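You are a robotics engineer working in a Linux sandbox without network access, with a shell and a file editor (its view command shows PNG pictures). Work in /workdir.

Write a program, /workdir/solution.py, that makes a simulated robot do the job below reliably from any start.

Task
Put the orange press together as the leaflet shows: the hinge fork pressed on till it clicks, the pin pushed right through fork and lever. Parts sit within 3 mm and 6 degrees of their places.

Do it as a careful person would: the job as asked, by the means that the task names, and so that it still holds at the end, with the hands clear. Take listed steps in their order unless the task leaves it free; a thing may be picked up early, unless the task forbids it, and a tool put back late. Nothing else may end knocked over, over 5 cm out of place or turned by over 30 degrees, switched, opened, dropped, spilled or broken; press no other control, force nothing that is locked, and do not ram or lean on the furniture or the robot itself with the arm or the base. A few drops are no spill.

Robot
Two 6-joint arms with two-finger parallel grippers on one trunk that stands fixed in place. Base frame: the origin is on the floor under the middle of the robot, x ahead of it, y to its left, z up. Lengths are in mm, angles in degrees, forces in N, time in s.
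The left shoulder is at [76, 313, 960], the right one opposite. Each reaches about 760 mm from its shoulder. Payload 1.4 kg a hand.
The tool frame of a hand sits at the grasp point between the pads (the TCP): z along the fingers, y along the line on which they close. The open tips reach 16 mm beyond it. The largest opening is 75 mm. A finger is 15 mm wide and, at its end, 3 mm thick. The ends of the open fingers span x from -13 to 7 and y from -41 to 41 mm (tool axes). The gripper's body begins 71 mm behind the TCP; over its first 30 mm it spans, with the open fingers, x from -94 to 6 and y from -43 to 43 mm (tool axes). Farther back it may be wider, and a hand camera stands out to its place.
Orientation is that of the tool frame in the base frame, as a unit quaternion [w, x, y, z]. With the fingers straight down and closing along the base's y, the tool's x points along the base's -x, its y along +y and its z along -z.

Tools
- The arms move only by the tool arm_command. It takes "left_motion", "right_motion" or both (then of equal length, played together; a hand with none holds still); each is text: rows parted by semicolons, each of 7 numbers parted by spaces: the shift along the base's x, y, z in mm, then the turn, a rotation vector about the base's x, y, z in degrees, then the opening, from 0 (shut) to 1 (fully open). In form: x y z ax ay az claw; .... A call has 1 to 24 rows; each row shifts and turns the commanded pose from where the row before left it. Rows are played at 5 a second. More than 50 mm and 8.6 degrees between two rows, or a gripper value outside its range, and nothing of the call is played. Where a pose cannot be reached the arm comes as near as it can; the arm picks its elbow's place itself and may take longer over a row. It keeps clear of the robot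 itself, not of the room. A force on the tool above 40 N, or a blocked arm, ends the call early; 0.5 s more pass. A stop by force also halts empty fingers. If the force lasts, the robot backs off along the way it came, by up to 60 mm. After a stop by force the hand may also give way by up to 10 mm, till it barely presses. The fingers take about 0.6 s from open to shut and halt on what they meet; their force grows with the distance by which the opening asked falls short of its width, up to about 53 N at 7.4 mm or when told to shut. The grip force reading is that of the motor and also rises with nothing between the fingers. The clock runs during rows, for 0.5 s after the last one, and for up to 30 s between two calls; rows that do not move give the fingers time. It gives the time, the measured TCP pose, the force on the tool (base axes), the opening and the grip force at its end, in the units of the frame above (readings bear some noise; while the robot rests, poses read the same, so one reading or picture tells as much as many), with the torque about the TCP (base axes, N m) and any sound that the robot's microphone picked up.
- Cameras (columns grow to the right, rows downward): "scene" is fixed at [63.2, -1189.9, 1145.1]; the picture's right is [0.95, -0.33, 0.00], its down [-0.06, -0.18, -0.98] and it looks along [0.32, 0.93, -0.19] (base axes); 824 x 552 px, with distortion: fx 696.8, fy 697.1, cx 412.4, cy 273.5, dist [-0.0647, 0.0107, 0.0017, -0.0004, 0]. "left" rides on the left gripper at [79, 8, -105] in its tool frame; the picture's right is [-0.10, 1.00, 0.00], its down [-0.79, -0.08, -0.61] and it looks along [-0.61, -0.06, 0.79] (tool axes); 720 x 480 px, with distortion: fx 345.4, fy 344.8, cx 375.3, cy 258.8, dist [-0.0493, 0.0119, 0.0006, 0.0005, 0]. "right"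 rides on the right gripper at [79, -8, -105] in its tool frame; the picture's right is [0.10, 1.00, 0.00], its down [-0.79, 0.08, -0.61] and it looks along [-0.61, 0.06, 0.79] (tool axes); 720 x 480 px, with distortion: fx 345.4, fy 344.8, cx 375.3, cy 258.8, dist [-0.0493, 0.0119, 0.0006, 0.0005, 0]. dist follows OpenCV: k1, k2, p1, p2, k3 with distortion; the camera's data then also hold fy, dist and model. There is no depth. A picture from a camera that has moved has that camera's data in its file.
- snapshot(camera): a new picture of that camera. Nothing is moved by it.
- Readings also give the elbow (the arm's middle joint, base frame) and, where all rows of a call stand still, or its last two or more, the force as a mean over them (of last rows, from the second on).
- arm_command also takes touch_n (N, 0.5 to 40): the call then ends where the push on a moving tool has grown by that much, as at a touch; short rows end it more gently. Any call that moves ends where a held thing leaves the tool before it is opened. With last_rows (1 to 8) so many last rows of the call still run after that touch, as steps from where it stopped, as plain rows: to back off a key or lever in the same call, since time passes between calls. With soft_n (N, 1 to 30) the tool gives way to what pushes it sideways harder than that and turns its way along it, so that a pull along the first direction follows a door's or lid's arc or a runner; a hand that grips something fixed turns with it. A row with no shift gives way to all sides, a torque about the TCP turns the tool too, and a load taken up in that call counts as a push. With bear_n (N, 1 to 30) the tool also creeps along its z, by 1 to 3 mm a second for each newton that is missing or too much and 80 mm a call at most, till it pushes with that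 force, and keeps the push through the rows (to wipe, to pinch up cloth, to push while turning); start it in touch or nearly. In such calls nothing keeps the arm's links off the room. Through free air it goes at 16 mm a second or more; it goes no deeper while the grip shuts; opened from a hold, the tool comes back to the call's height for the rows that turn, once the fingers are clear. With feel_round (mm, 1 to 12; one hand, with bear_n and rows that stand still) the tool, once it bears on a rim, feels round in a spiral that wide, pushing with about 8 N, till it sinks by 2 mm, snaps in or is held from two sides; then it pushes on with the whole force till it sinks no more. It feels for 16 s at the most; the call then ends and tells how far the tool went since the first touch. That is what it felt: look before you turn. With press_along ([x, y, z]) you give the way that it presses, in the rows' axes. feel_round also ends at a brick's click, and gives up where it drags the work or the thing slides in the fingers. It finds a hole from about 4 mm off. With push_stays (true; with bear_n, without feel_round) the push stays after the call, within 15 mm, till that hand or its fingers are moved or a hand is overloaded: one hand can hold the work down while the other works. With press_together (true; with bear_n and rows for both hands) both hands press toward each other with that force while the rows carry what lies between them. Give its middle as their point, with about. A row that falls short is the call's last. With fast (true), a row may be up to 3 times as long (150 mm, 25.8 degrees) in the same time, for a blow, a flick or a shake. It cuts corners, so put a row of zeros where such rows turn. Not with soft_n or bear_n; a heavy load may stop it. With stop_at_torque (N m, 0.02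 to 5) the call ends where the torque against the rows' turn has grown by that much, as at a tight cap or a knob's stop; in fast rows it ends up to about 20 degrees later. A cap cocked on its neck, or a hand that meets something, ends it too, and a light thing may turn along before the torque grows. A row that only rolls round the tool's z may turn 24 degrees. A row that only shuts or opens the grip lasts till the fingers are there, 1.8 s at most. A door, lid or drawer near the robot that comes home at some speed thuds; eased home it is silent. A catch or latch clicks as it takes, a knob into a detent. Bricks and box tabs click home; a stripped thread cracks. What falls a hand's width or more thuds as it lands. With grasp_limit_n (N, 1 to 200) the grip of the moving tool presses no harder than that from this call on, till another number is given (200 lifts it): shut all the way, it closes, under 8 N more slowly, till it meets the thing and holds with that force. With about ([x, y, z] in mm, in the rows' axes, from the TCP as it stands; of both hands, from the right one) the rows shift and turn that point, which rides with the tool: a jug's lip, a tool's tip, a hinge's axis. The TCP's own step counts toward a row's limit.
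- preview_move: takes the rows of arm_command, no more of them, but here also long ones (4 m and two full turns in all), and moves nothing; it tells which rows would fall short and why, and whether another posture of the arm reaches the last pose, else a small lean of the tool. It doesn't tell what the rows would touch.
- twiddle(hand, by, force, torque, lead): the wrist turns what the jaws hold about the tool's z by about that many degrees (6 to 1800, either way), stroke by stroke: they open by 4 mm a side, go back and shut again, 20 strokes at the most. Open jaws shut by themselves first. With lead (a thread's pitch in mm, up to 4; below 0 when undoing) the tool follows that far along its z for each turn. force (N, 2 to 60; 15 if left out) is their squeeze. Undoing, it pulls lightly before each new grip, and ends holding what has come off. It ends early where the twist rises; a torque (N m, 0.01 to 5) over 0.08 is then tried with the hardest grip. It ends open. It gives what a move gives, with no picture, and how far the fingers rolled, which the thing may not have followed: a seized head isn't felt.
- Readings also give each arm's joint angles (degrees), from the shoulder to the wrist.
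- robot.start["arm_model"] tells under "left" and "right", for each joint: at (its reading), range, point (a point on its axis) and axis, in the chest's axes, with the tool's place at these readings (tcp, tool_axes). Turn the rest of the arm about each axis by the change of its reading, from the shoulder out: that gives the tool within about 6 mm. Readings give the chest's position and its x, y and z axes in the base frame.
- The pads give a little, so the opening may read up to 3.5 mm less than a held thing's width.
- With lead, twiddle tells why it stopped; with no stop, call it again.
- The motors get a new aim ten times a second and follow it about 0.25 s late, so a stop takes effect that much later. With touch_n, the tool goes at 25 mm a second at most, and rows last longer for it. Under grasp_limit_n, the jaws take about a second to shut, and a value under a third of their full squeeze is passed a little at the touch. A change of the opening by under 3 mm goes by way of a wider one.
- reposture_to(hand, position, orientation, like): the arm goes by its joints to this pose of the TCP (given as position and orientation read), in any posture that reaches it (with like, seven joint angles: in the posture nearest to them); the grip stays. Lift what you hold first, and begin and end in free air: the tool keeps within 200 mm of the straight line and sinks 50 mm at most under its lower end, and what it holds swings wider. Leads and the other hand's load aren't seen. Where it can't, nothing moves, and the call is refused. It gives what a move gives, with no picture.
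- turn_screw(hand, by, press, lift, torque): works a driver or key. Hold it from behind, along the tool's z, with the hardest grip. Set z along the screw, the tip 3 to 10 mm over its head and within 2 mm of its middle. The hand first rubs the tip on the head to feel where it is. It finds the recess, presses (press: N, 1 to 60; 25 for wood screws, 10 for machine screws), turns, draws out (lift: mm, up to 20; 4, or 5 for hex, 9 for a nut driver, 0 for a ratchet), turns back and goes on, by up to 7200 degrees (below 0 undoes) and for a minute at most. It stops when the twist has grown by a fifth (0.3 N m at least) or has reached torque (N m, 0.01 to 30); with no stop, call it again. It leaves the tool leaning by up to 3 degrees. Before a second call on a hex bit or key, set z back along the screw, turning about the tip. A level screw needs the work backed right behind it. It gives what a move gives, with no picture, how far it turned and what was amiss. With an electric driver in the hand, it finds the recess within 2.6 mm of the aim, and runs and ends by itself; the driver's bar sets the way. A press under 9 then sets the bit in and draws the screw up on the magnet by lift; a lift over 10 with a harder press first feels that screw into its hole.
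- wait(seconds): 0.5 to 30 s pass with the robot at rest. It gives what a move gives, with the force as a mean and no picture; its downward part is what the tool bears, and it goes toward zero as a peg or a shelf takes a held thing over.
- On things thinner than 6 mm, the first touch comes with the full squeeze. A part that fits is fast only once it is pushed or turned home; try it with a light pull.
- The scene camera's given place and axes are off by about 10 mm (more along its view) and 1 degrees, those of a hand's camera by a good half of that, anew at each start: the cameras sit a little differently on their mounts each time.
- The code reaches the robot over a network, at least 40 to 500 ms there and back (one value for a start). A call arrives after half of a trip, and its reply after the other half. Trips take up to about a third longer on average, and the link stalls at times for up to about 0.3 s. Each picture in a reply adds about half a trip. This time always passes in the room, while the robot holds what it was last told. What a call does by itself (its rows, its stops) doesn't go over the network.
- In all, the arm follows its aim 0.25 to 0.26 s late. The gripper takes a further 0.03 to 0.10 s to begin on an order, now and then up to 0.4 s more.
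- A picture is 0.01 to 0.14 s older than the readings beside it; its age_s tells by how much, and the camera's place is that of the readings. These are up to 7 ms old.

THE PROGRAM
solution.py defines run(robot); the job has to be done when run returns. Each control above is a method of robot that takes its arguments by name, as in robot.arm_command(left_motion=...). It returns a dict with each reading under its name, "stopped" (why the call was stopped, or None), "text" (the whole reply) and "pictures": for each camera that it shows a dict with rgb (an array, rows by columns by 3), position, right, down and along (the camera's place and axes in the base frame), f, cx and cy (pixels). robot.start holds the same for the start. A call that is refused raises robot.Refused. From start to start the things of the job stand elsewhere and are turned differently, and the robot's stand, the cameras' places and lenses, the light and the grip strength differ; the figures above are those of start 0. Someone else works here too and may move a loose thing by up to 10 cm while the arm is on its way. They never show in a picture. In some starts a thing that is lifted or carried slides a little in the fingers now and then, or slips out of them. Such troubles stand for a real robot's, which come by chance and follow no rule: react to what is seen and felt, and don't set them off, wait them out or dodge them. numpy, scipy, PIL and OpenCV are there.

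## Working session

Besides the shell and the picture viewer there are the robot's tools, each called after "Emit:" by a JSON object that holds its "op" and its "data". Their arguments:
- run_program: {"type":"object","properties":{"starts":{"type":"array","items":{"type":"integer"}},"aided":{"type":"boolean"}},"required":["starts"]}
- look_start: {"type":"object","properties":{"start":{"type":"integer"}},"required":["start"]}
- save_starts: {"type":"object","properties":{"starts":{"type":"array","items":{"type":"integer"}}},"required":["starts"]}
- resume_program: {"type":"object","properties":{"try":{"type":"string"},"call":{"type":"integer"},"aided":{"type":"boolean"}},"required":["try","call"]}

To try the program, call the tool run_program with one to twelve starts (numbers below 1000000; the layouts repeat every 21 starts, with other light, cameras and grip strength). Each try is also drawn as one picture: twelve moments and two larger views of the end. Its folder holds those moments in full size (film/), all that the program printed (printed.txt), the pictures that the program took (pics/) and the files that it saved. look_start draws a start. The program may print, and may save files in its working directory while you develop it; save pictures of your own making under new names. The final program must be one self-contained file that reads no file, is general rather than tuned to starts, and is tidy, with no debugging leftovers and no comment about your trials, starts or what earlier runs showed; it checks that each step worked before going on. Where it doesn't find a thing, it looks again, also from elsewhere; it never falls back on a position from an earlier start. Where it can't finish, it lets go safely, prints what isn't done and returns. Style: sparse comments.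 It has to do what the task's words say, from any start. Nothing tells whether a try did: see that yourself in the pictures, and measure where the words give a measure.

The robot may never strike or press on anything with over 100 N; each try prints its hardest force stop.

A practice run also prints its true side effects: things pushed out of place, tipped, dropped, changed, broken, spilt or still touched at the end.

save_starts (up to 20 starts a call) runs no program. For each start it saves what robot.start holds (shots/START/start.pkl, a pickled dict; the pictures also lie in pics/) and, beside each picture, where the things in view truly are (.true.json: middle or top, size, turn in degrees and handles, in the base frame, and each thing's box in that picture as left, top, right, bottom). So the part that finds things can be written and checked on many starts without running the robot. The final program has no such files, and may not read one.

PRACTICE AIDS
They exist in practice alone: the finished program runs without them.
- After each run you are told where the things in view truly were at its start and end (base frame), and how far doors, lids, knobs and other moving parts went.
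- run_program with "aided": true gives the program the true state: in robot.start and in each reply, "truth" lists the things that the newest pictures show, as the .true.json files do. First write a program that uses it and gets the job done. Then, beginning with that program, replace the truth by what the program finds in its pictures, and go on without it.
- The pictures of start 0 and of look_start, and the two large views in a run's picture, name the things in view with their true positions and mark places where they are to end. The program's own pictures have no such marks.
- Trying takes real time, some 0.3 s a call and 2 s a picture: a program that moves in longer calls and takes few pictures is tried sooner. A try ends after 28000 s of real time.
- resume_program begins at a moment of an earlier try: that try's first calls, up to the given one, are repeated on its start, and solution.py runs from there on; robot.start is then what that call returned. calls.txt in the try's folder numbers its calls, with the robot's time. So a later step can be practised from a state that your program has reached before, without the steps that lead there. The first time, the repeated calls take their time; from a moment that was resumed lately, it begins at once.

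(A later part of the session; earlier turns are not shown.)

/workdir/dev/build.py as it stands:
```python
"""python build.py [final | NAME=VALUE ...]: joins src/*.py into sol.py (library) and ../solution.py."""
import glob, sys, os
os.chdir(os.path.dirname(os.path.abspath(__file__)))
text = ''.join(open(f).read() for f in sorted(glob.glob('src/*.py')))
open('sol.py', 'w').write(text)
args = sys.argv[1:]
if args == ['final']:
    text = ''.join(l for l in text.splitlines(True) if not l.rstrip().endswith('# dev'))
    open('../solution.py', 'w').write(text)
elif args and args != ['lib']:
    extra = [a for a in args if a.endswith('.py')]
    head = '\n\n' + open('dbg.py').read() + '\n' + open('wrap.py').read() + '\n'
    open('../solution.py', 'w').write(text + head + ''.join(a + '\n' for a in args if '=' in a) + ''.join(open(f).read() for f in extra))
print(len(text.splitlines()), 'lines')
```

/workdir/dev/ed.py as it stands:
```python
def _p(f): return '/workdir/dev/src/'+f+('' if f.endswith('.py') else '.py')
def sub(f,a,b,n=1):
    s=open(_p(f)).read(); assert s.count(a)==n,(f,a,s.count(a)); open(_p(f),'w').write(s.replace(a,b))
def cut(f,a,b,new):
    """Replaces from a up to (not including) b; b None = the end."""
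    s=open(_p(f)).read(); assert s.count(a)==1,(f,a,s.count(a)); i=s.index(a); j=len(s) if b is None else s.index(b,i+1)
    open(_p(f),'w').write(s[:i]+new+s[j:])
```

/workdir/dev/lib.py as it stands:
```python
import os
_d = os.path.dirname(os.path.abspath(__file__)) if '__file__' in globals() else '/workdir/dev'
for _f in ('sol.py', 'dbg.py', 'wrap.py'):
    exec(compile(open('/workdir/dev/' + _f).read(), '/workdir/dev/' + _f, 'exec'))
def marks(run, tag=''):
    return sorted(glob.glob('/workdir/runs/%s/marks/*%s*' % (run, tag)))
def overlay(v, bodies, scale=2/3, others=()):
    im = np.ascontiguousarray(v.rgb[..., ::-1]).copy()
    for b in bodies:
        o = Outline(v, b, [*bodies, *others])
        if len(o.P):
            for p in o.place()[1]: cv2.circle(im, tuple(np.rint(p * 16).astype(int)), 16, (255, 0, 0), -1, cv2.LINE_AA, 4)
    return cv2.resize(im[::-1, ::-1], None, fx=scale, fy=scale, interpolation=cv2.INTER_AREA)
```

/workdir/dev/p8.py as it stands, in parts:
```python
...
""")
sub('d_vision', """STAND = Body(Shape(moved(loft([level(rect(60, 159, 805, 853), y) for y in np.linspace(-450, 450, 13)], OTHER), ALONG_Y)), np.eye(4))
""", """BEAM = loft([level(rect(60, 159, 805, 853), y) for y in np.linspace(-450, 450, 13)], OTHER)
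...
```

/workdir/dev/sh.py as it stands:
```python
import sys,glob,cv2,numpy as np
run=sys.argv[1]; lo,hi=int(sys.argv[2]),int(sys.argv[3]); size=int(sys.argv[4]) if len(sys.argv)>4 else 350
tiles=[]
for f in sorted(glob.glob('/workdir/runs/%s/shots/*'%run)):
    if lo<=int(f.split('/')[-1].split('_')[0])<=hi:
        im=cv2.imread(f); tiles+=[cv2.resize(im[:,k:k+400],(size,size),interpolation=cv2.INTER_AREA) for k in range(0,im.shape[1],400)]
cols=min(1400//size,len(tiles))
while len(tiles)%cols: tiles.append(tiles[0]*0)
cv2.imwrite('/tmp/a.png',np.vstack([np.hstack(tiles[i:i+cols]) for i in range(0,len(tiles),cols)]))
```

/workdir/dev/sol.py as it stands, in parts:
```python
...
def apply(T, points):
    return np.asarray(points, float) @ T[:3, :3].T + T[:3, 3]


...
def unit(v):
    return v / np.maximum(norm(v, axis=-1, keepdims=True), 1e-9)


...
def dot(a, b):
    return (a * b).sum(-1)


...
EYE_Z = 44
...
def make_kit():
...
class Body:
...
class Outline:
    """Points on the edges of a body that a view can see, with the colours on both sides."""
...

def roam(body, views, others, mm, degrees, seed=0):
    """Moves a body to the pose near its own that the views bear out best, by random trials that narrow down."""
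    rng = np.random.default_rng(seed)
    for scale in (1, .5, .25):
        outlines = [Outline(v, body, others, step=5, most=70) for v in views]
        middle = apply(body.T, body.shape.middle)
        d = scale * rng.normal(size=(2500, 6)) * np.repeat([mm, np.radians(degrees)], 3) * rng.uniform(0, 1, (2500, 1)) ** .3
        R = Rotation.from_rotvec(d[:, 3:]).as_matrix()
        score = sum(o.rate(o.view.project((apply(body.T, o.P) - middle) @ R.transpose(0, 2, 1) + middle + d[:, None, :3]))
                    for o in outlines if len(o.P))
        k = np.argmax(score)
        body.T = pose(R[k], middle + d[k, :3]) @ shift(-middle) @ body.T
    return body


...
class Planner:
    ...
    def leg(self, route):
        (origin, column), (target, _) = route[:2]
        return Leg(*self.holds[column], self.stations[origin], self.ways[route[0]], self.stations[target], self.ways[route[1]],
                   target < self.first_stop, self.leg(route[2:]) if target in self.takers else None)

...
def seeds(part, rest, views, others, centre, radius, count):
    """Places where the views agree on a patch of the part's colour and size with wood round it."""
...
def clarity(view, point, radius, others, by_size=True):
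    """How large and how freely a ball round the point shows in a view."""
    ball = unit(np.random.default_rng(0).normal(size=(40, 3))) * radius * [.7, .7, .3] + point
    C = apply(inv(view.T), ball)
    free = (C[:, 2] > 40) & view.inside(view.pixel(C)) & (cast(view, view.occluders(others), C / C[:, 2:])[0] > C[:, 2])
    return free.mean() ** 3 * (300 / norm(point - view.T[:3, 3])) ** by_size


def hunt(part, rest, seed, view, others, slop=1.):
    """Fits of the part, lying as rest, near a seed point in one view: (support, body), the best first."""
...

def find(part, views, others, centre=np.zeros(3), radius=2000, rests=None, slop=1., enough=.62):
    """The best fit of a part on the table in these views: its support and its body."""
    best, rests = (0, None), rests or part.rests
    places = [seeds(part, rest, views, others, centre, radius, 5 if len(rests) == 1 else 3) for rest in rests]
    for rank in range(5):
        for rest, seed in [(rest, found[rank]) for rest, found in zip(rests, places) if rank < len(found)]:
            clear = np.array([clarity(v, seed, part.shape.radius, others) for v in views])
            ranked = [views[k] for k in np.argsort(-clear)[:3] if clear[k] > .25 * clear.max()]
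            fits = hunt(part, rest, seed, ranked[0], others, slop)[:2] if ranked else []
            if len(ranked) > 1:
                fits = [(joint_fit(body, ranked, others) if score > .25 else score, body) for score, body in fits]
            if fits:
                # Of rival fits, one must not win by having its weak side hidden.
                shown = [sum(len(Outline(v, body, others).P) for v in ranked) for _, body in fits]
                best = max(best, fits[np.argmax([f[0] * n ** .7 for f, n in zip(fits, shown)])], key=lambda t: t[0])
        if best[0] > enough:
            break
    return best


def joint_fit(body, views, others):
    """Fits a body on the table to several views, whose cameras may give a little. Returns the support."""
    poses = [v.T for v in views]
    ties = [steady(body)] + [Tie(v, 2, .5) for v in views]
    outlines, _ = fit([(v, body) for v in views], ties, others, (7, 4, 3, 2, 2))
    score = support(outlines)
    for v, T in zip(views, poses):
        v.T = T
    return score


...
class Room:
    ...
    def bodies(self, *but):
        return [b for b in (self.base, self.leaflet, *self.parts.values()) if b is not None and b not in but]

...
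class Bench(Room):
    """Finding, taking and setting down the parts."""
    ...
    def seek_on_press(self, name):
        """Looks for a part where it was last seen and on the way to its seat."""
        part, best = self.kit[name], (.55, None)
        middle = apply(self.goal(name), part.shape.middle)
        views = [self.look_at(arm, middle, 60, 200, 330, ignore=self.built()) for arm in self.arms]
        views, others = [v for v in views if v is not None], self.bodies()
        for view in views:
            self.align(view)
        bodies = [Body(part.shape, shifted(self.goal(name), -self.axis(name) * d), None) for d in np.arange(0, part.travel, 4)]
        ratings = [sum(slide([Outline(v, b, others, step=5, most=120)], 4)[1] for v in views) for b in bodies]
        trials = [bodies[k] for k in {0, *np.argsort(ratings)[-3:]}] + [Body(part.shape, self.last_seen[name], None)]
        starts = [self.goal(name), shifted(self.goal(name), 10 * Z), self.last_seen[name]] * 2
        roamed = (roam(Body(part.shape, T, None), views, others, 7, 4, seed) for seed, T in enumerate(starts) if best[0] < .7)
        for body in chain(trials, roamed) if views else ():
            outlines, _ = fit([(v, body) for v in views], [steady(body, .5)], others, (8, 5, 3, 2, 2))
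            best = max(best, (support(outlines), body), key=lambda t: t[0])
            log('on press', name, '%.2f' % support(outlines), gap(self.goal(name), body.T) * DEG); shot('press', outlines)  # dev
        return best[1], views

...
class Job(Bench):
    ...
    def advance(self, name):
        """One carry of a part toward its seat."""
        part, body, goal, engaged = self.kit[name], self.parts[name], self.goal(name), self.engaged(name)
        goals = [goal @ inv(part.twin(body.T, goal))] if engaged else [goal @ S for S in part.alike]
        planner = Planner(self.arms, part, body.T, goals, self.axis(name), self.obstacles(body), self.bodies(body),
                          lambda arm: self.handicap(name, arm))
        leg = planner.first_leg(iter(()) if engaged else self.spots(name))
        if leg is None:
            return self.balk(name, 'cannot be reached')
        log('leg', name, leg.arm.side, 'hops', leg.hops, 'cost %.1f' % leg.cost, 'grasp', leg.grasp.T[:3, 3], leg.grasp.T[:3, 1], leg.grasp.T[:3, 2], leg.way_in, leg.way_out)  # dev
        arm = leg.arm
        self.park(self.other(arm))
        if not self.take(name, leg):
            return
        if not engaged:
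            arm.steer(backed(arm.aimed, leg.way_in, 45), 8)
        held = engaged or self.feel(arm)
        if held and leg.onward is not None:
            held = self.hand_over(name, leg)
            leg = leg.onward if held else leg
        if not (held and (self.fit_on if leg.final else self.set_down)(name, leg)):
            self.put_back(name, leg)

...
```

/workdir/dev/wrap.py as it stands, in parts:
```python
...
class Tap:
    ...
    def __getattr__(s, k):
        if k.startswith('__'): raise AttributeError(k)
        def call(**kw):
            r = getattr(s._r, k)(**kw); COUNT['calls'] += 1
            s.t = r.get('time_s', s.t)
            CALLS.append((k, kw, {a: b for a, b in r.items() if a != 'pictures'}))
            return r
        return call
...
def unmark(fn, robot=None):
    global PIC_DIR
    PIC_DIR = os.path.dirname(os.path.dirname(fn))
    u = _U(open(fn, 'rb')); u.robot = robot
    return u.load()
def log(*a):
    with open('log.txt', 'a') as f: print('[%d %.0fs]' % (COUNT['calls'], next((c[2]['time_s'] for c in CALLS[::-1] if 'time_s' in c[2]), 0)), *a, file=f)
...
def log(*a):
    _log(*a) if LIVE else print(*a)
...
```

```bash
cd /workdir/dev && python - <<'EOF'
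from ed import *
sub('j_job', "        if held and leg.onward is not None:", "        while held and leg.onward is not None:")
sub('j_job', "leg.way_in, leg.way_out)  # dev", "leg.way_in, leg.way_out, leg.onward and ('HANDOVER', leg.target[:3, 3], leg.onward.grasp.T[:3, 3], leg.onward.final))  # dev")
EOF
cat res.py; ls ../runs/024_start52/marks | tail -12
```

```text
"""python res.py RUN:TAG[:k] ... [x.py]: builds a dev solution that resumes at these marks."""
import sys,glob,subprocess
M=[]
for a in sys.argv[1:]:
    if ':' in a:
        r,t,*k=a.split(':'); M.append(sorted(glob.glob('/workdir/runs/%s/marks/*%s*'%(r,t)))[int(k[0]) if k else 0]); print(r,M[-1].split('_c')[-1][:-4])
subprocess.run(['python','/workdir/dev/build.py','RESUME=%r'%M]+[a for a in sys.argv[1:] if a.endswith('.py')])
014_hover_fork_c257.pkl
015_plan_fork_c288.pkl
016_plan_lever_c293.pkl
017_plan_lever_c307.pkl
018_seek_lever_c309.pkl
019_plan_lever_c309.pkl
020_seek_lever_c311.pkl
021_plan_lever_c311.pkl
022_seek_lever_c313.pkl
023_plan_lever_c313.pkl
024_seek_lever_c315.pkl
025_end_c315.pkl
```

```bash
cd /workdir/dev && python res.py 024_start52:plan_lever:2
```

```text
2138 lines
024_start52 309
```

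Emit:
{"op": "resume_program", "data": {"try": "024_start52", "call": 309}}

```text
start 52: the program ran to its end; ended at 911 s after 57 calls; force stops 0; side effects: none; picture: runs/025_start52/film.png
truly, at the start (base frame, mm): column sleeve middle [326.0, -303.0, 777.0], turned 94.0 degrees; ring bracket middle [473.0, -195.0, 757.0], turned 106.0 degrees; juice funnel middle [546.0, 271.0, 771.0], turned -6.0 degrees; cone strainer middle [355.0, 359.0, 765.0], turned -18.0 degrees; press lever middle [468.0, 160.0, 774.0], turned -177.0 degrees; hinge pin middle [335.0, -11.0, 749.0], turned -16.0 degrees; hinge fork middle [319.0, -205.0, 768.0], turned 37.0 degrees; corn husk tamale middle [260.0, 766.0, 760.0], turned 1.0 degrees; orange press base middle [515.0, 2.0, 812.0], turned -90.0 degrees; banana leaf tamale middle [328.0, 766.0, 760.0], turned 2.0 degrees; banana leaf tamale middle [190.0, 766.0, 760.0], turned 2.0 degrees; corn husk tamale middle [400.0, 766.0, 760.0], turned -1.0 degrees; tamale tray middle [295.0, 830.0, 746.0], turned 0.0 degrees
truly, at the end (base frame, mm): column sleeve middle [515.0, -61.0, 793.0], turned 180.0 degrees; ring bracket middle [515.0, -4.0, 846.0], turned -90.0 degrees; juice funnel middle [514.0, 20.0, 835.0], turned 60.0 degrees; cone strainer middle [513.0, 19.0, 866.0], turned -30.0 degrees; press lever middle [433.0, 167.0, 781.0], turned -130.0 degrees; hinge pin middle [335.0, -11.0, 749.0], turned -16.0 degrees; hinge fork middle [515.0, -63.0, 894.0], turned -91.0 degrees; clay griddle middle [390.0, -480.0, 755.0], turned -70.0 degrees; brazier base middle [441.0, -685.0, 799.0], turned -90.0 degrees; pot frame middle [575.0, -460.0, 750.0], turned -90.0 degrees; banana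 leaf tamale middle [328.0, 766.0, 760.0], turned 2.0 degrees; corn husk tamale middle [260.0, 766.0, 760.0], turned 1.0 degrees; corn husk tamale middle [400.0, 766.0, 760.0], turned -1.0 degrees; banana leaf tamale middle [190.0, 766.0, 760.0], turned 2.0 degrees
resume /workdir/runs/024_start52/marks/019_plan_lever_c309.pkl 2.1649506245576373
STUCK the lever was not found
cpu 272 missing ['lever', 'pin']
```

```bash
cd /workdir/dev && cut -c1-220 ../runs/025_start52/log.txt | head -60; python sh.py 025_start52 300 340 350
```

```text
[311 534s] seek lever 0.36 (array([427.7, 153.2, 776.8]), array([ 0., -0.,  1.]))
[313 547s] seek lever 0.39 (array([428.7, 153.3, 775.3]), array([ 0., -0.,  1.]))
[315 561s] seek lever 0.29 (array([411.3, 133.7, 775.7]), array([-0.,  0.,  1.]))
[317 577s] seek lever 0.29 (array([412.3, 134.9, 775.6]), array([-0.,  0.,  1.]))
[319 592s] seek lever 0.31 (array([412.6, 134.8, 775.6]), array([-0.,  0.,  1.]))
[321 606s] seek lever 0.20 (array([439.6, 217.3, 770.6]), array([-0.1,  0. , -1. ]))
[324 624s] seek lever 0.29 (array([ 483.8, -345.7,  770.6]), array([-0.1,  0. , -1. ]))
[326 636s] seek lever 0.28 (array([ 644.3, -473.6,  762.3]), array([-0. , -0.9, -0.5]))
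[328 648s] seek lever 0.20 (array([ 517.5, -391.5,  762. ]), array([-0. ,  0.8, -0.5]))
[330 661s] seek lever 0.51 (array([409.3, 135.7, 775.3]), array([0., 0., 1.]))
[332 673s] seek lever 0.40 (array([419.5, 134.7, 775.4]), array([-0.,  0.,  1.]))
[334 687s] seek lever 0.33 (array([419.8, 136.6, 776. ]), array([-0.,  0.,  1.]))
[336 702s] seek lever 0.32 (array([428.8, 156.8, 775.8]), array([ 0., -0.,  1.]))
[338 719s] seek lever 0.28 (array([429.7, 157.6, 775.5]), array([ 0., -0.,  1.]))
[340 733s] seek lever 0.43 (array([444.1, 179.8, 775.2]), array([-0., -0.,  1.]))
[342 747s] seek lever 0.38 (array([ 541.1, -379.1,  761.9]), array([-0. , -0.9, -0.5]))
[344 757s] seek lever 0.26 (array([ 648.5, -472.5,  762.3]), array([-0. , -0.9, -0.5]))
[346 770s] seek lever 0.26 (array([ 648.5, -472.5,  762.3]), array([-0. , -0.9, -0.5]))
[348 782s] seek lever 0.38 (array([433.3, 171.8, 775.4]), array([ 0., -0.,  1.]))
[350 795s] seek lever 0.30 (array([402.3, 101.9, 775.4]), array([-0., -0.,  1.]))
[352 810s] seek lever 0.25 (array([408.6, 138.3, 775.3]), array([-0.,  0.,  1.]))
[354 824s] seek lever 0.29 (array([418.4, 137.5, 775.6]), array([-0.,  0.,  1.]))
[356 840s] seek lever 0.29 (array([416.3, 138.7, 775.7]), array([-0.,  0.,  1.]))
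[358 854s] seek lever 0.23 (array([436.5, 165.5, 762. ]), array([-0. , -0.9, -0.5]))
[360 869s] seek lever 0.34 (array([ 599.1, -372.1,  762.1]), array([-0. ,  0.8, -0.5]))
[362 882s] seek lever 0.38 (array([ 612.9, -428. ,  775.4]), array([0., 0., 1.]))
[364 895s] seek lever 0.38 (array([ 612.9, -428. ,  775.4]), array([0., 0., 1.]))Traceback (most recent call last):
  File "/workdir/dev/sh.py", line 8, in <module>
    while len(tiles)%cols: tiles.append(tiles[0]*0)
          ~~~~~~~~~~^~~~~
ZeroDivisionError: integer modulo by zero
```

View /workdir/runs/025_start52/film.png

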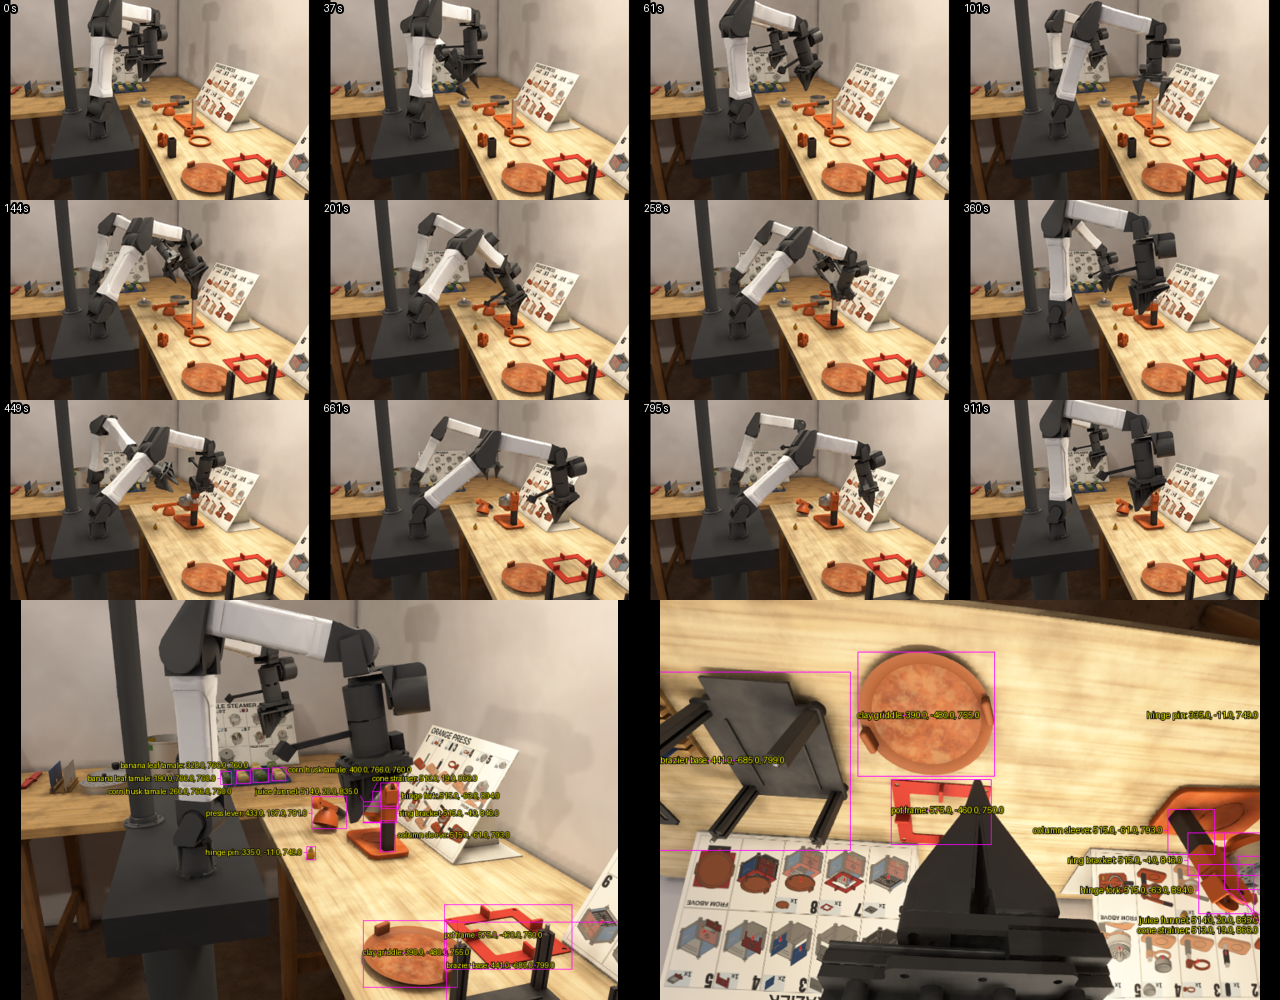

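```bash
cd /workdir/dev && python - <<'EOF'
import cv2,glob,numpy as np
fs=sorted(glob.glob('/workdir/runs/025_start52/pics/*.png')); fs=[f for f in fs if 'scene' not in f]
print(fs[:8])
ims=[cv2.imread(f)[::-1,::-1] for f in fs[:5]][-4:]
cv2.imwrite('/tmp/a.png',np.vstack([np.hstack(ims[:2]),np.hstack(ims[2:4])]))
EOF
```

```text
['/workdir/runs/025_start52/pics/352_left.png', '/workdir/runs/025_start52/pics/355_left.png', '/workdir/runs/025_start52/pics/357_left.png', '/workdir/runs/025_start52/pics/359_left.png', '/workdir/runs/025_start52/pics/362_left.png', '/workdir/runs/025_start52/pics/364_left.png', '/workdir/runs/025_start52/pics/366_right.png', '/workdir/runs/025_start52/pics/370_left.png']
```

View /tmp/a.png

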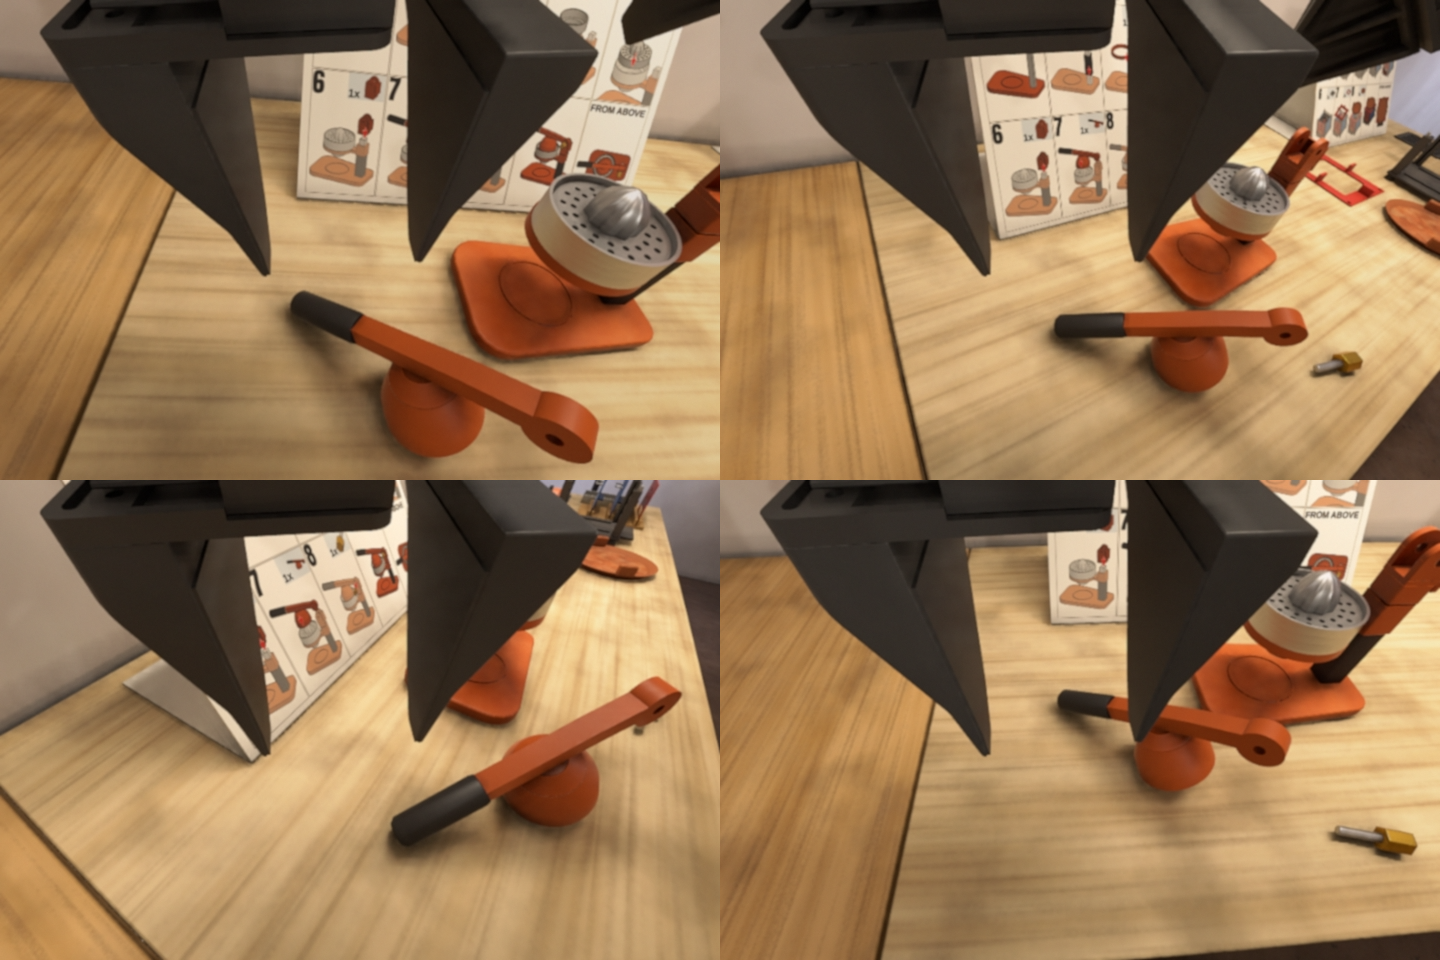

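```bash
cd /workdir/dev && cat > trest.py <<'EOF'
exec(open('/workdir/dev/lib.py').read())
from scipy.spatial import ConvexHull
kit=make_kit(); rng=np.random.default_rng(0)
for n,p in kit.items():
    s=p.shape; tri=s.V[s.F]; vol=np.linalg.det(tri)/6; com=(tri.sum(1)/4*vol[:,None]).sum(0)/vol.sum()
    c2=(tri.mean(1)*s.area[:,None]).sum(0)/s.area.sum()
    H=s.V[ConvexHull(s.V).vertices]
    print(n,'com',com,'surface',c2)
    res={}
    for trial in range(300):
        c=com+(c2-com)*rng.uniform()+rng.normal(size=3)*([8,0,2] if n=='lever' else [1,0,2] if n in('ring','fork') else [0,3,0] if n=='pin' else [0,0,3])
        u=unit(rng.normal(size=3)); h=lambda U:-((H-c)@U.T).min(0)
        for sg in [.1]*60+[.03]*40+[.01]*20:
            U=unit(np.r_[[u],u+sg*rng.normal(size=(20,3))*.5]); u=U[h(U).argmin()]
        if p.round: u=np.array([np.hypot(*u[:2]),0,u[2]])
        if n=='pin': u=np.array([0,u[1],np.hypot(u[0],u[2])])
        if n=='sleeve': u=np.array([np.hypot(*u[:2]),0,abs(u[2])])
        u[1]=abs(u[1]) if n!='pin' else u[1]
        k=next((k for k in res if np.dot(k,u)>.995),tuple(u.round(2))); res[k]=res.get(k,0)+1
    for k,v in sorted(res.items(),key=lambda t:-t[1]):
        print('   ',np.array(k).tolist(),v,'off %.0f'%min(np.degrees(np.arccos(min(unit(np.array(k))@r[2,:3],1))) for r in p.rests))
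EOF
python trest.py
```

```text
sleeve com [-0. -0. 37.] surface [-0.  0. 37.]
    [1.0, 0.0, 0.0] 269 off 0
    [0.0, 0.0, 1.0] 31 off 0
ring com [-40.5   0.   10.4] surface [-42.5  -0.   10.2]
    [0.21, 0.0, -0.98] 117 off 0
    [0.01, 0.0, 1.0] 114 off 1
    [-0.36, 0.93, 0.0] 64 off 0
    [-1.0, 0.0, 0.0] 5 off 69
funnel com [-0.  -0.  36.3] surface [-0.   0.  34.6]
    [0.6, 0.0, 0.8] 206 off 0
    [0.0, 0.0, -1.0] 78 off 0
    [1.0, 0.0, 0.0] 10 off 0
    [0.0, 0.0, 1.0] 6 off 0
strainer com [ 0.  -0.  13.3] surface [ 0.  -0.  13.8]
    [0.62, 0.0, -0.79] 156 off 2
    [0.0, 0.0, 1.0] 98 off 0
    [1.0, 0.0, -0.0] 46 off 0
fork com [ 2.   0.  21.6] surface [ 3.7 -0.  26.4]
    [-0.0, 1.0, 0.0] 138 off 0
    [1.0, 0.0, 0.01] 63 off 1
    [-1.0, 0.0, -0.0] 58 off 0
    [-0.0, 0.0, 1.0] 29 off 0
    [-0.6, 0.0, -0.8] 11 off 1
    [-0.9, 0.0, 0.44] 1 off 1
lever com [-84.6  -0.   31. ] surface [-82.6  -0.   37. ]
    [-0.02, 0.85, -0.52] 201 off 0
    [0.0, 0.0, 1.0] 80 off 0
    [-0.05, 0.0, -1.0] 14 off 1
    [0.5, 0.05, 0.87] 3 off 30
    [-0.05, 0.13, -0.99] 1 off 7
    [-0.03, 0.48, -0.87] 1 off 29
pin com [-0. -5. -0.] surface [-0.  -1.7 -0. ]
    [0.0, -0.0, 1.0] 223 off 0
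    [0.0, -0.15, 0.99] 66 off 9
    [0.0, 1.0, 0.0] 11 off 0
```

```bash
cd /workdir/dev && python build.py lib && cat > t22.py <<'EOF'
exec(open('/workdir/dev/lib.py').read())
def free_fit(body, views, others, tries=4):
    best = (0, None)
    for seed in range(tries):
        trial = Body(body.shape, (best[1] if seed % 2 else body).T, None)
        for k, (mm, deg) in enumerate(((14, 14), (10, 10), (6, 6))): roam(trial, views, others, mm, deg, 3 * seed + k)
        best = max(best, (joint_fit(trial, views, others), trial), key=lambda t: t[0])
        print('   ', '%.2f' % joint_fit(trial, views, others), apply(trial.T, trial.shape.middle), trial.T[2, :3].round(2).tolist())
        if best[0] > .7: break
    return best
kit=make_kit()
for m in marks('025_start52','seek')[int(sys.argv[1]):int(sys.argv[2])]:
    job,views,place=unmark(m); t=time.time()
    s,b=find(kit['lever'],views,job.bodies(),place,330); print(m[-22:],len(views),'%.2f'%s,apply(b.T,b.shape.middle),b.T[2,:3],'%.0fs'%(time.time()-t)); t=time.time()
    free_fit(b,views,job.bodies()); print('%.0fs'%(time.time()-t))
EOF
python t22.py 1 6 > /tmp/1.txt & python t22.py 9 14 > /tmp/2.txt; wait; cat /tmp/1.txt /tmp/2.txt
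```

```text
2138 lines
02_seek_lever_c313.pkl 2 0.39 [428.7 153.3 775.3] [ 0. -0.  1.] 19s
    0.84 [429.4 170.1 783.4] [0.48, -0.0, 0.88]
2s
03_seek_lever_c315.pkl 3 0.29 [411.3 133.7 775.7] [-0.  0.  1.] 19s
    0.51 [416.5 155.  793.3] [-0.45, -0.01, 0.89]
    0.52 [416.6 155.4 793.3] [-0.47, -0.01, 0.88]
    0.49 [414.5 150.6 794.5] [-0.3, 0.02, 0.95]
    0.52 [416.6 155.4 793.3] [-0.47, -0.01, 0.88]
8s
04_seek_lever_c317.pkl 3 0.29 [412.3 134.9 775.6] [-0.  0.  1.] 19s
    0.48 [415.7 153.2 794.1] [-0.38, 0.01, 0.93]
    0.49 [416.3 155.7 792.9] [-0.46, -0.01, 0.89]
    0.49 [416.2 155.3 793. ] [-0.45, -0.01, 0.89]
    0.49 [416.2 155.7 793. ] [-0.46, -0.01, 0.89]
9s
05_seek_lever_c319.pkl 3 0.31 [412.6 134.8 775.6] [-0.  0.  1.] 17s
    0.36 [412.9 146.6 794.1] [-0.15, 0.03, 0.99]
    0.39 [413.3 146.8 794.2] [-0.18, 0.03, 0.98]
    0.36 [412.4 146.5 794. ] [-0.12, 0.03, 0.99]
    0.39 [413.4 147.5 794.6] [-0.19, 0.03, 0.98]
7s
06_seek_lever_c321.pkl 3 0.20 [439.6 217.3 770.6] [-0.1  0.  -1. ] 11s
    0.12 [465.5 227.  767.7] [0.11, 0.07, -0.99]
    0.12 [466.7 227.6 766.9] [0.11, 0.08, -0.99]
    0.11 [458.9 228.1 768.9] [0.33, 0.12, -0.94]
    0.11 [463.1 227.1 765.8] [0.15, 0.08, -0.99]
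5s
10_seek_lever_c330.pkl 1 0.51 [409.3 135.7 775.3] [0. 0. 1.] 14s
    0.62 [412.3 146.3 790.8] [-0.15, 0.02, 0.99]
    0.62 [411.4 144.2 787.7] [-0.17, 0.03, 0.98]
    0.62 [413.  147.5 792.9] [-0.15, 0.02, 0.99]
    0.60 [414.2 149.7 796.4] [-0.13, 0.01, 0.99]
3s
11_seek_lever_c332.pkl 2 0.40 [419.5 134.7 775.4] [-0.  0.  1.] 19s
    0.51 [414.  145.8 792.9] [-0.15, 0.06, 0.99]
    0.55 [415.6 150.1 795. ] [-0.27, 0.03, 0.96]
    0.51 [414.  145.7 792.8] [-0.16, 0.06, 0.99]
    0.54 [415.2 148.9 794.7] [-0.24, 0.04, 0.97]
4s
12_seek_lever_c334.pkl 3 0.33 [419.8 136.6 776. ] [-0.  0.  1.] 18s
    0.45 [414.5 148.9 795.7] [-0.24, 0.03, 0.97]
    0.50 [417.1 154.5 794.1] [-0.44, -0.01, 0.9]
    0.46 [414.7 149.3 795.8] [-0.26, 0.02, 0.97]
    0.52 [417.4 155.2 793.7] [-0.47, -0.01, 0.88]
8s
13_seek_lever_c336.pkl 3 0.32 [428.8 156.8 775.8] [ 0. -0.  1.] 18s
    0.82 [430.2 169.2 784.1] [0.49, -0.0, 0.87]
2s
14_seek_lever_c338.pkl 3 0.28 [429.7 157.6 775.5] [ 0. -0.  1.] 17s
    0.81 [429.  169.2 783.5] [0.49, -0.0, 0.87]
2s
```

```bash
cd /workdir/dev && cat > p10.py <<'EOF'
from ed import *
cut('g_find', "def find(part", "def joint_fit", '''def find(part, views, others, centre=np.zeros(3), radius=2000, rests=None, slop=1., enough=.62):
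    """The best fit of a part on the table in these views: its support and its body.
    Unless rests are named, it may lie in any of its ways, or lean on something."""
    best, tried, ways = (0, None), [], rests or part.rests
    places = [seeds(part, rest, views, others, centre, radius, 5 if len(ways) == 1 else 3) for rest in ways]
    for rank in range(5):
        for rest, seed in [(rest, found[rank]) for rest, found in zip(ways, places) if rank < len(found)]:
            clear = np.array([clarity(v, seed, part.shape.radius, others) for v in views])
            ranked = [views[k] for k in np.argsort(-clear)[:3] if clear[k] > .25 * clear.max()]
            fits = hunt(part, rest, seed, ranked[0], others, slop)[:2] if ranked else []
            if len(ranked) > 1:
                fits = [(joint_fit(body, ranked, others) if score > .25 else score, body) for score, body in fits]
                tried += [(score, body.T, ranked) for score, body in fits if score > .2 and rests is None]
            if fits:
                # Of rival fits, one must not win by having its weak side hidden.
                shown = [sum(len(Outline(v, body, others).P) for v in ranked) for _, body in fits]
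                best = max(best, fits[np.argmax([f[0] * n ** .7 for f, n in zip(fits, shown)])], key=lambda t: t[0])
        if best[0] > enough:
            return best
    for _, T, ranked in sorted(tried, key=lambda t: -t[0])[:5]:
        body = roam(Body(part.shape, T, None), ranked, others, 14, 14, (1, .7, .5, .5, .35, .25, .15))
        best = max(best, (joint_fit(body, ranked, others) - .08, body), key=lambda t: t[0])
    return best


''')
sub('d_vision', "def roam(body, views, others, mm, degrees, seed=0):", "def roam(body, views, others, mm, degrees, scales=(1, .5, .25), seed=0):")
sub('d_vision', "    for scale in (1, .5, .25):\n", "    for scale in scales:\n")
sub('i_parts', """        roamed = (roam(Body(part.shape, T, None), views, others, 7, 4, seed) for seed, T in enumerate(starts) if best[0] < .7)""",
"""        roamed = (roam(Body(part.shape, T, None), views, others, 7, 4, seed=k) for k, T in enumerate(starts) if best[0] < .7)""")
EOF
python p10.py && python build.py lib && cat > t22.py <<'EOF'
exec(open('/workdir/dev/lib.py').read())
kit=make_kit()
for m in marks(sys.argv[1],'seek')[int(sys.argv[2]):int(sys.argv[3])]:
    job,views,place=unmark(m); t=time.time(); name=m.split('_')[-2]
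    s,b=find(kit[name],views,job.bodies(),place,330); print(m[-22:],len(views),'%.2f'%s,b and (apply(b.T,b.shape.middle),b.T[2,:3],b.rest is None),'%.0fs'%(time.time()-t),flush=True)
EOF
python t22.py 025_start52 1 6 > /tmp/1.txt & python t22.py 025_start52 9 14 > /tmp/2.txt; wait; cat /tmp/1.txt /tmp/2.txt
```

```text
2143 lines
02_seek_lever_c313.pkl 2 0.76 (array([429.5, 169.8, 782.3]), array([ 0.5, -0. ,  0.9]), True) 22s
03_seek_lever_c315.pkl 3 0.76 (array([429.8, 170.6, 783.2]), array([0.5, 0. , 0.9]), True) 25s
04_seek_lever_c317.pkl 3 0.76 (array([429.5, 171. , 783.4]), array([0.5, 0. , 0.9]), True) 25s
05_seek_lever_c319.pkl 3 0.76 (array([429.6, 170.4, 783.4]), array([0.5, 0. , 0.9]), True) 20s
06_seek_lever_c321.pkl 3 0.20 (array([439.6, 217.3, 770.6]), array([-0.1,  0. , -1. ]), False) 11s
10_seek_lever_c330.pkl 1 0.51 (array([409.3, 135.7, 775.3]), array([0., 0., 1.]), False) 12s
11_seek_lever_c332.pkl 2 0.79 (array([431.7, 171.6, 783.3]), array([0.5, 0. , 0.9]), True) 20s
12_seek_lever_c334.pkl 3 0.74 (array([430.5, 169.7, 783.2]), array([ 0.5, -0. ,  0.9]), True) 22s
13_seek_lever_c336.pkl 3 0.75 (array([430.2, 169.2, 784. ]), array([ 0.5, -0. ,  0.9]), True) 22s
14_seek_lever_c338.pkl 3 0.73 (array([429.8, 168.7, 783.9]), array([ 0.5, -0. ,  0.9]), True) 20s
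```

```bash
cd /workdir/dev && grep -n "(-.06, 0, -1)" src/c_kit.py; grep -n "(-.36, -.93, 0)" src/c_kit.py; grep -n "tried" src/g_find.py; ls x*.py; ls ../runs | tail -3
```

```text
217:                      [(-.02, .85, -.53), (-.02, -.85, -.53), (-.06, 0, -1)], mouth=(0, 0, EYE_Z - 12),
207:                     [(.21, 0, -.98), (-.36, .93, 0), (-.36, -.93, 0)]),
73:    fits, tried = [], []
75:        if len(fits) < 3 and all(abs((yaw - other + span / 2) % span - span / 2) > 1.5 * step for other in tried):
76:            tried.append(yaw)
88:    best, tried, ways = (0, None), [], rests or part.rests
97:                tried += [(score, body.T, ranked) for score, body in fits if score > .2 and rests is None]
104:    for _, T, ranked in sorted(tried, key=lambda t: -t[0])[:5]:
x1.py
x2.py
x3.py
x4.py
x5.py
x6.py
024_start55
024_start57
025_start52
```

```bash
cd /workdir/dev && python - <<'EOF'
from ed import *
sub('c_kit', "[(-.02, .85, -.53), (-.02, -.85, -.53), (-.06, 0, -1)], mouth=(0, 0, EYE_Z - 12),", "[(-.02, .85, -.53), (-.02, -.85, -.53), (-.06, 0, -1), (.48, 0, .87)], mouth=(0, 0, EYE_Z - 12),")
EOF
cat > x7.py <<'EOF'
# recovery drill: the gripper is opened somewhere along a carry
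DRILL = {'armed': None, 'count': {}, 'rng': None}
DRILL_P = dict(sleeve=.5, ring=.6, funnel=.6, strainer=.6, fork=.6, lever=.8, pin=.8)
_carry = Bench.carry
def _carry2(self, arm, T):
    if DRILL['rng'] is None: DRILL['rng'] = np.random.default_rng(int(abs(self.base.T[0, 3]) * 1e6) % 99991)
    name = next(n for n, b in self.parts.items() if b is arm.load)
    if name not in DRILL['count'] and T[2, 3] > 800:
        DRILL['count'][name] = 1
        if DRILL['rng'].uniform() < DRILL_P[name]: DRILL['armed'] = arm.side
    try: return _carry(self, arm, T)
    finally: DRILL['armed'] = None
Bench.carry = _carry2
def _arm_command(s, **kw):
    call = Tap.__getattr__(s, 'arm_command'); side = DRILL['armed']; key = '%s_motion' % side
    if side is None or key not in kw or kw[key].count(';') < 3: return call(**kw)
    rows = [r.split() for r in kw[key].split(';')]; k = max(int(DRILL['rng'].uniform(.3, 1) * len(rows)) - 1, 1)
    rows = rows[:k + 2]
    for r in rows[k:]: r[6] = '0.85'
    DRILL['armed'] = None
    call(**{key: ';'.join(' '.join(r) for r in rows)}); log('DRILL', k, len(rows))
    r = dict(call(**{key: '0 0 0 0 0 0 0.85'})); r['stopped'] = 'the held thing left the tool'
    getattr(JOB.arms[side == 'right'], 'opening'); JOB.arms[side == 'right'].opening = 64.
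    return r
Tap.arm_command = _arm_command
EOF
python build.py x7.py
```

```text
2143 lines
```

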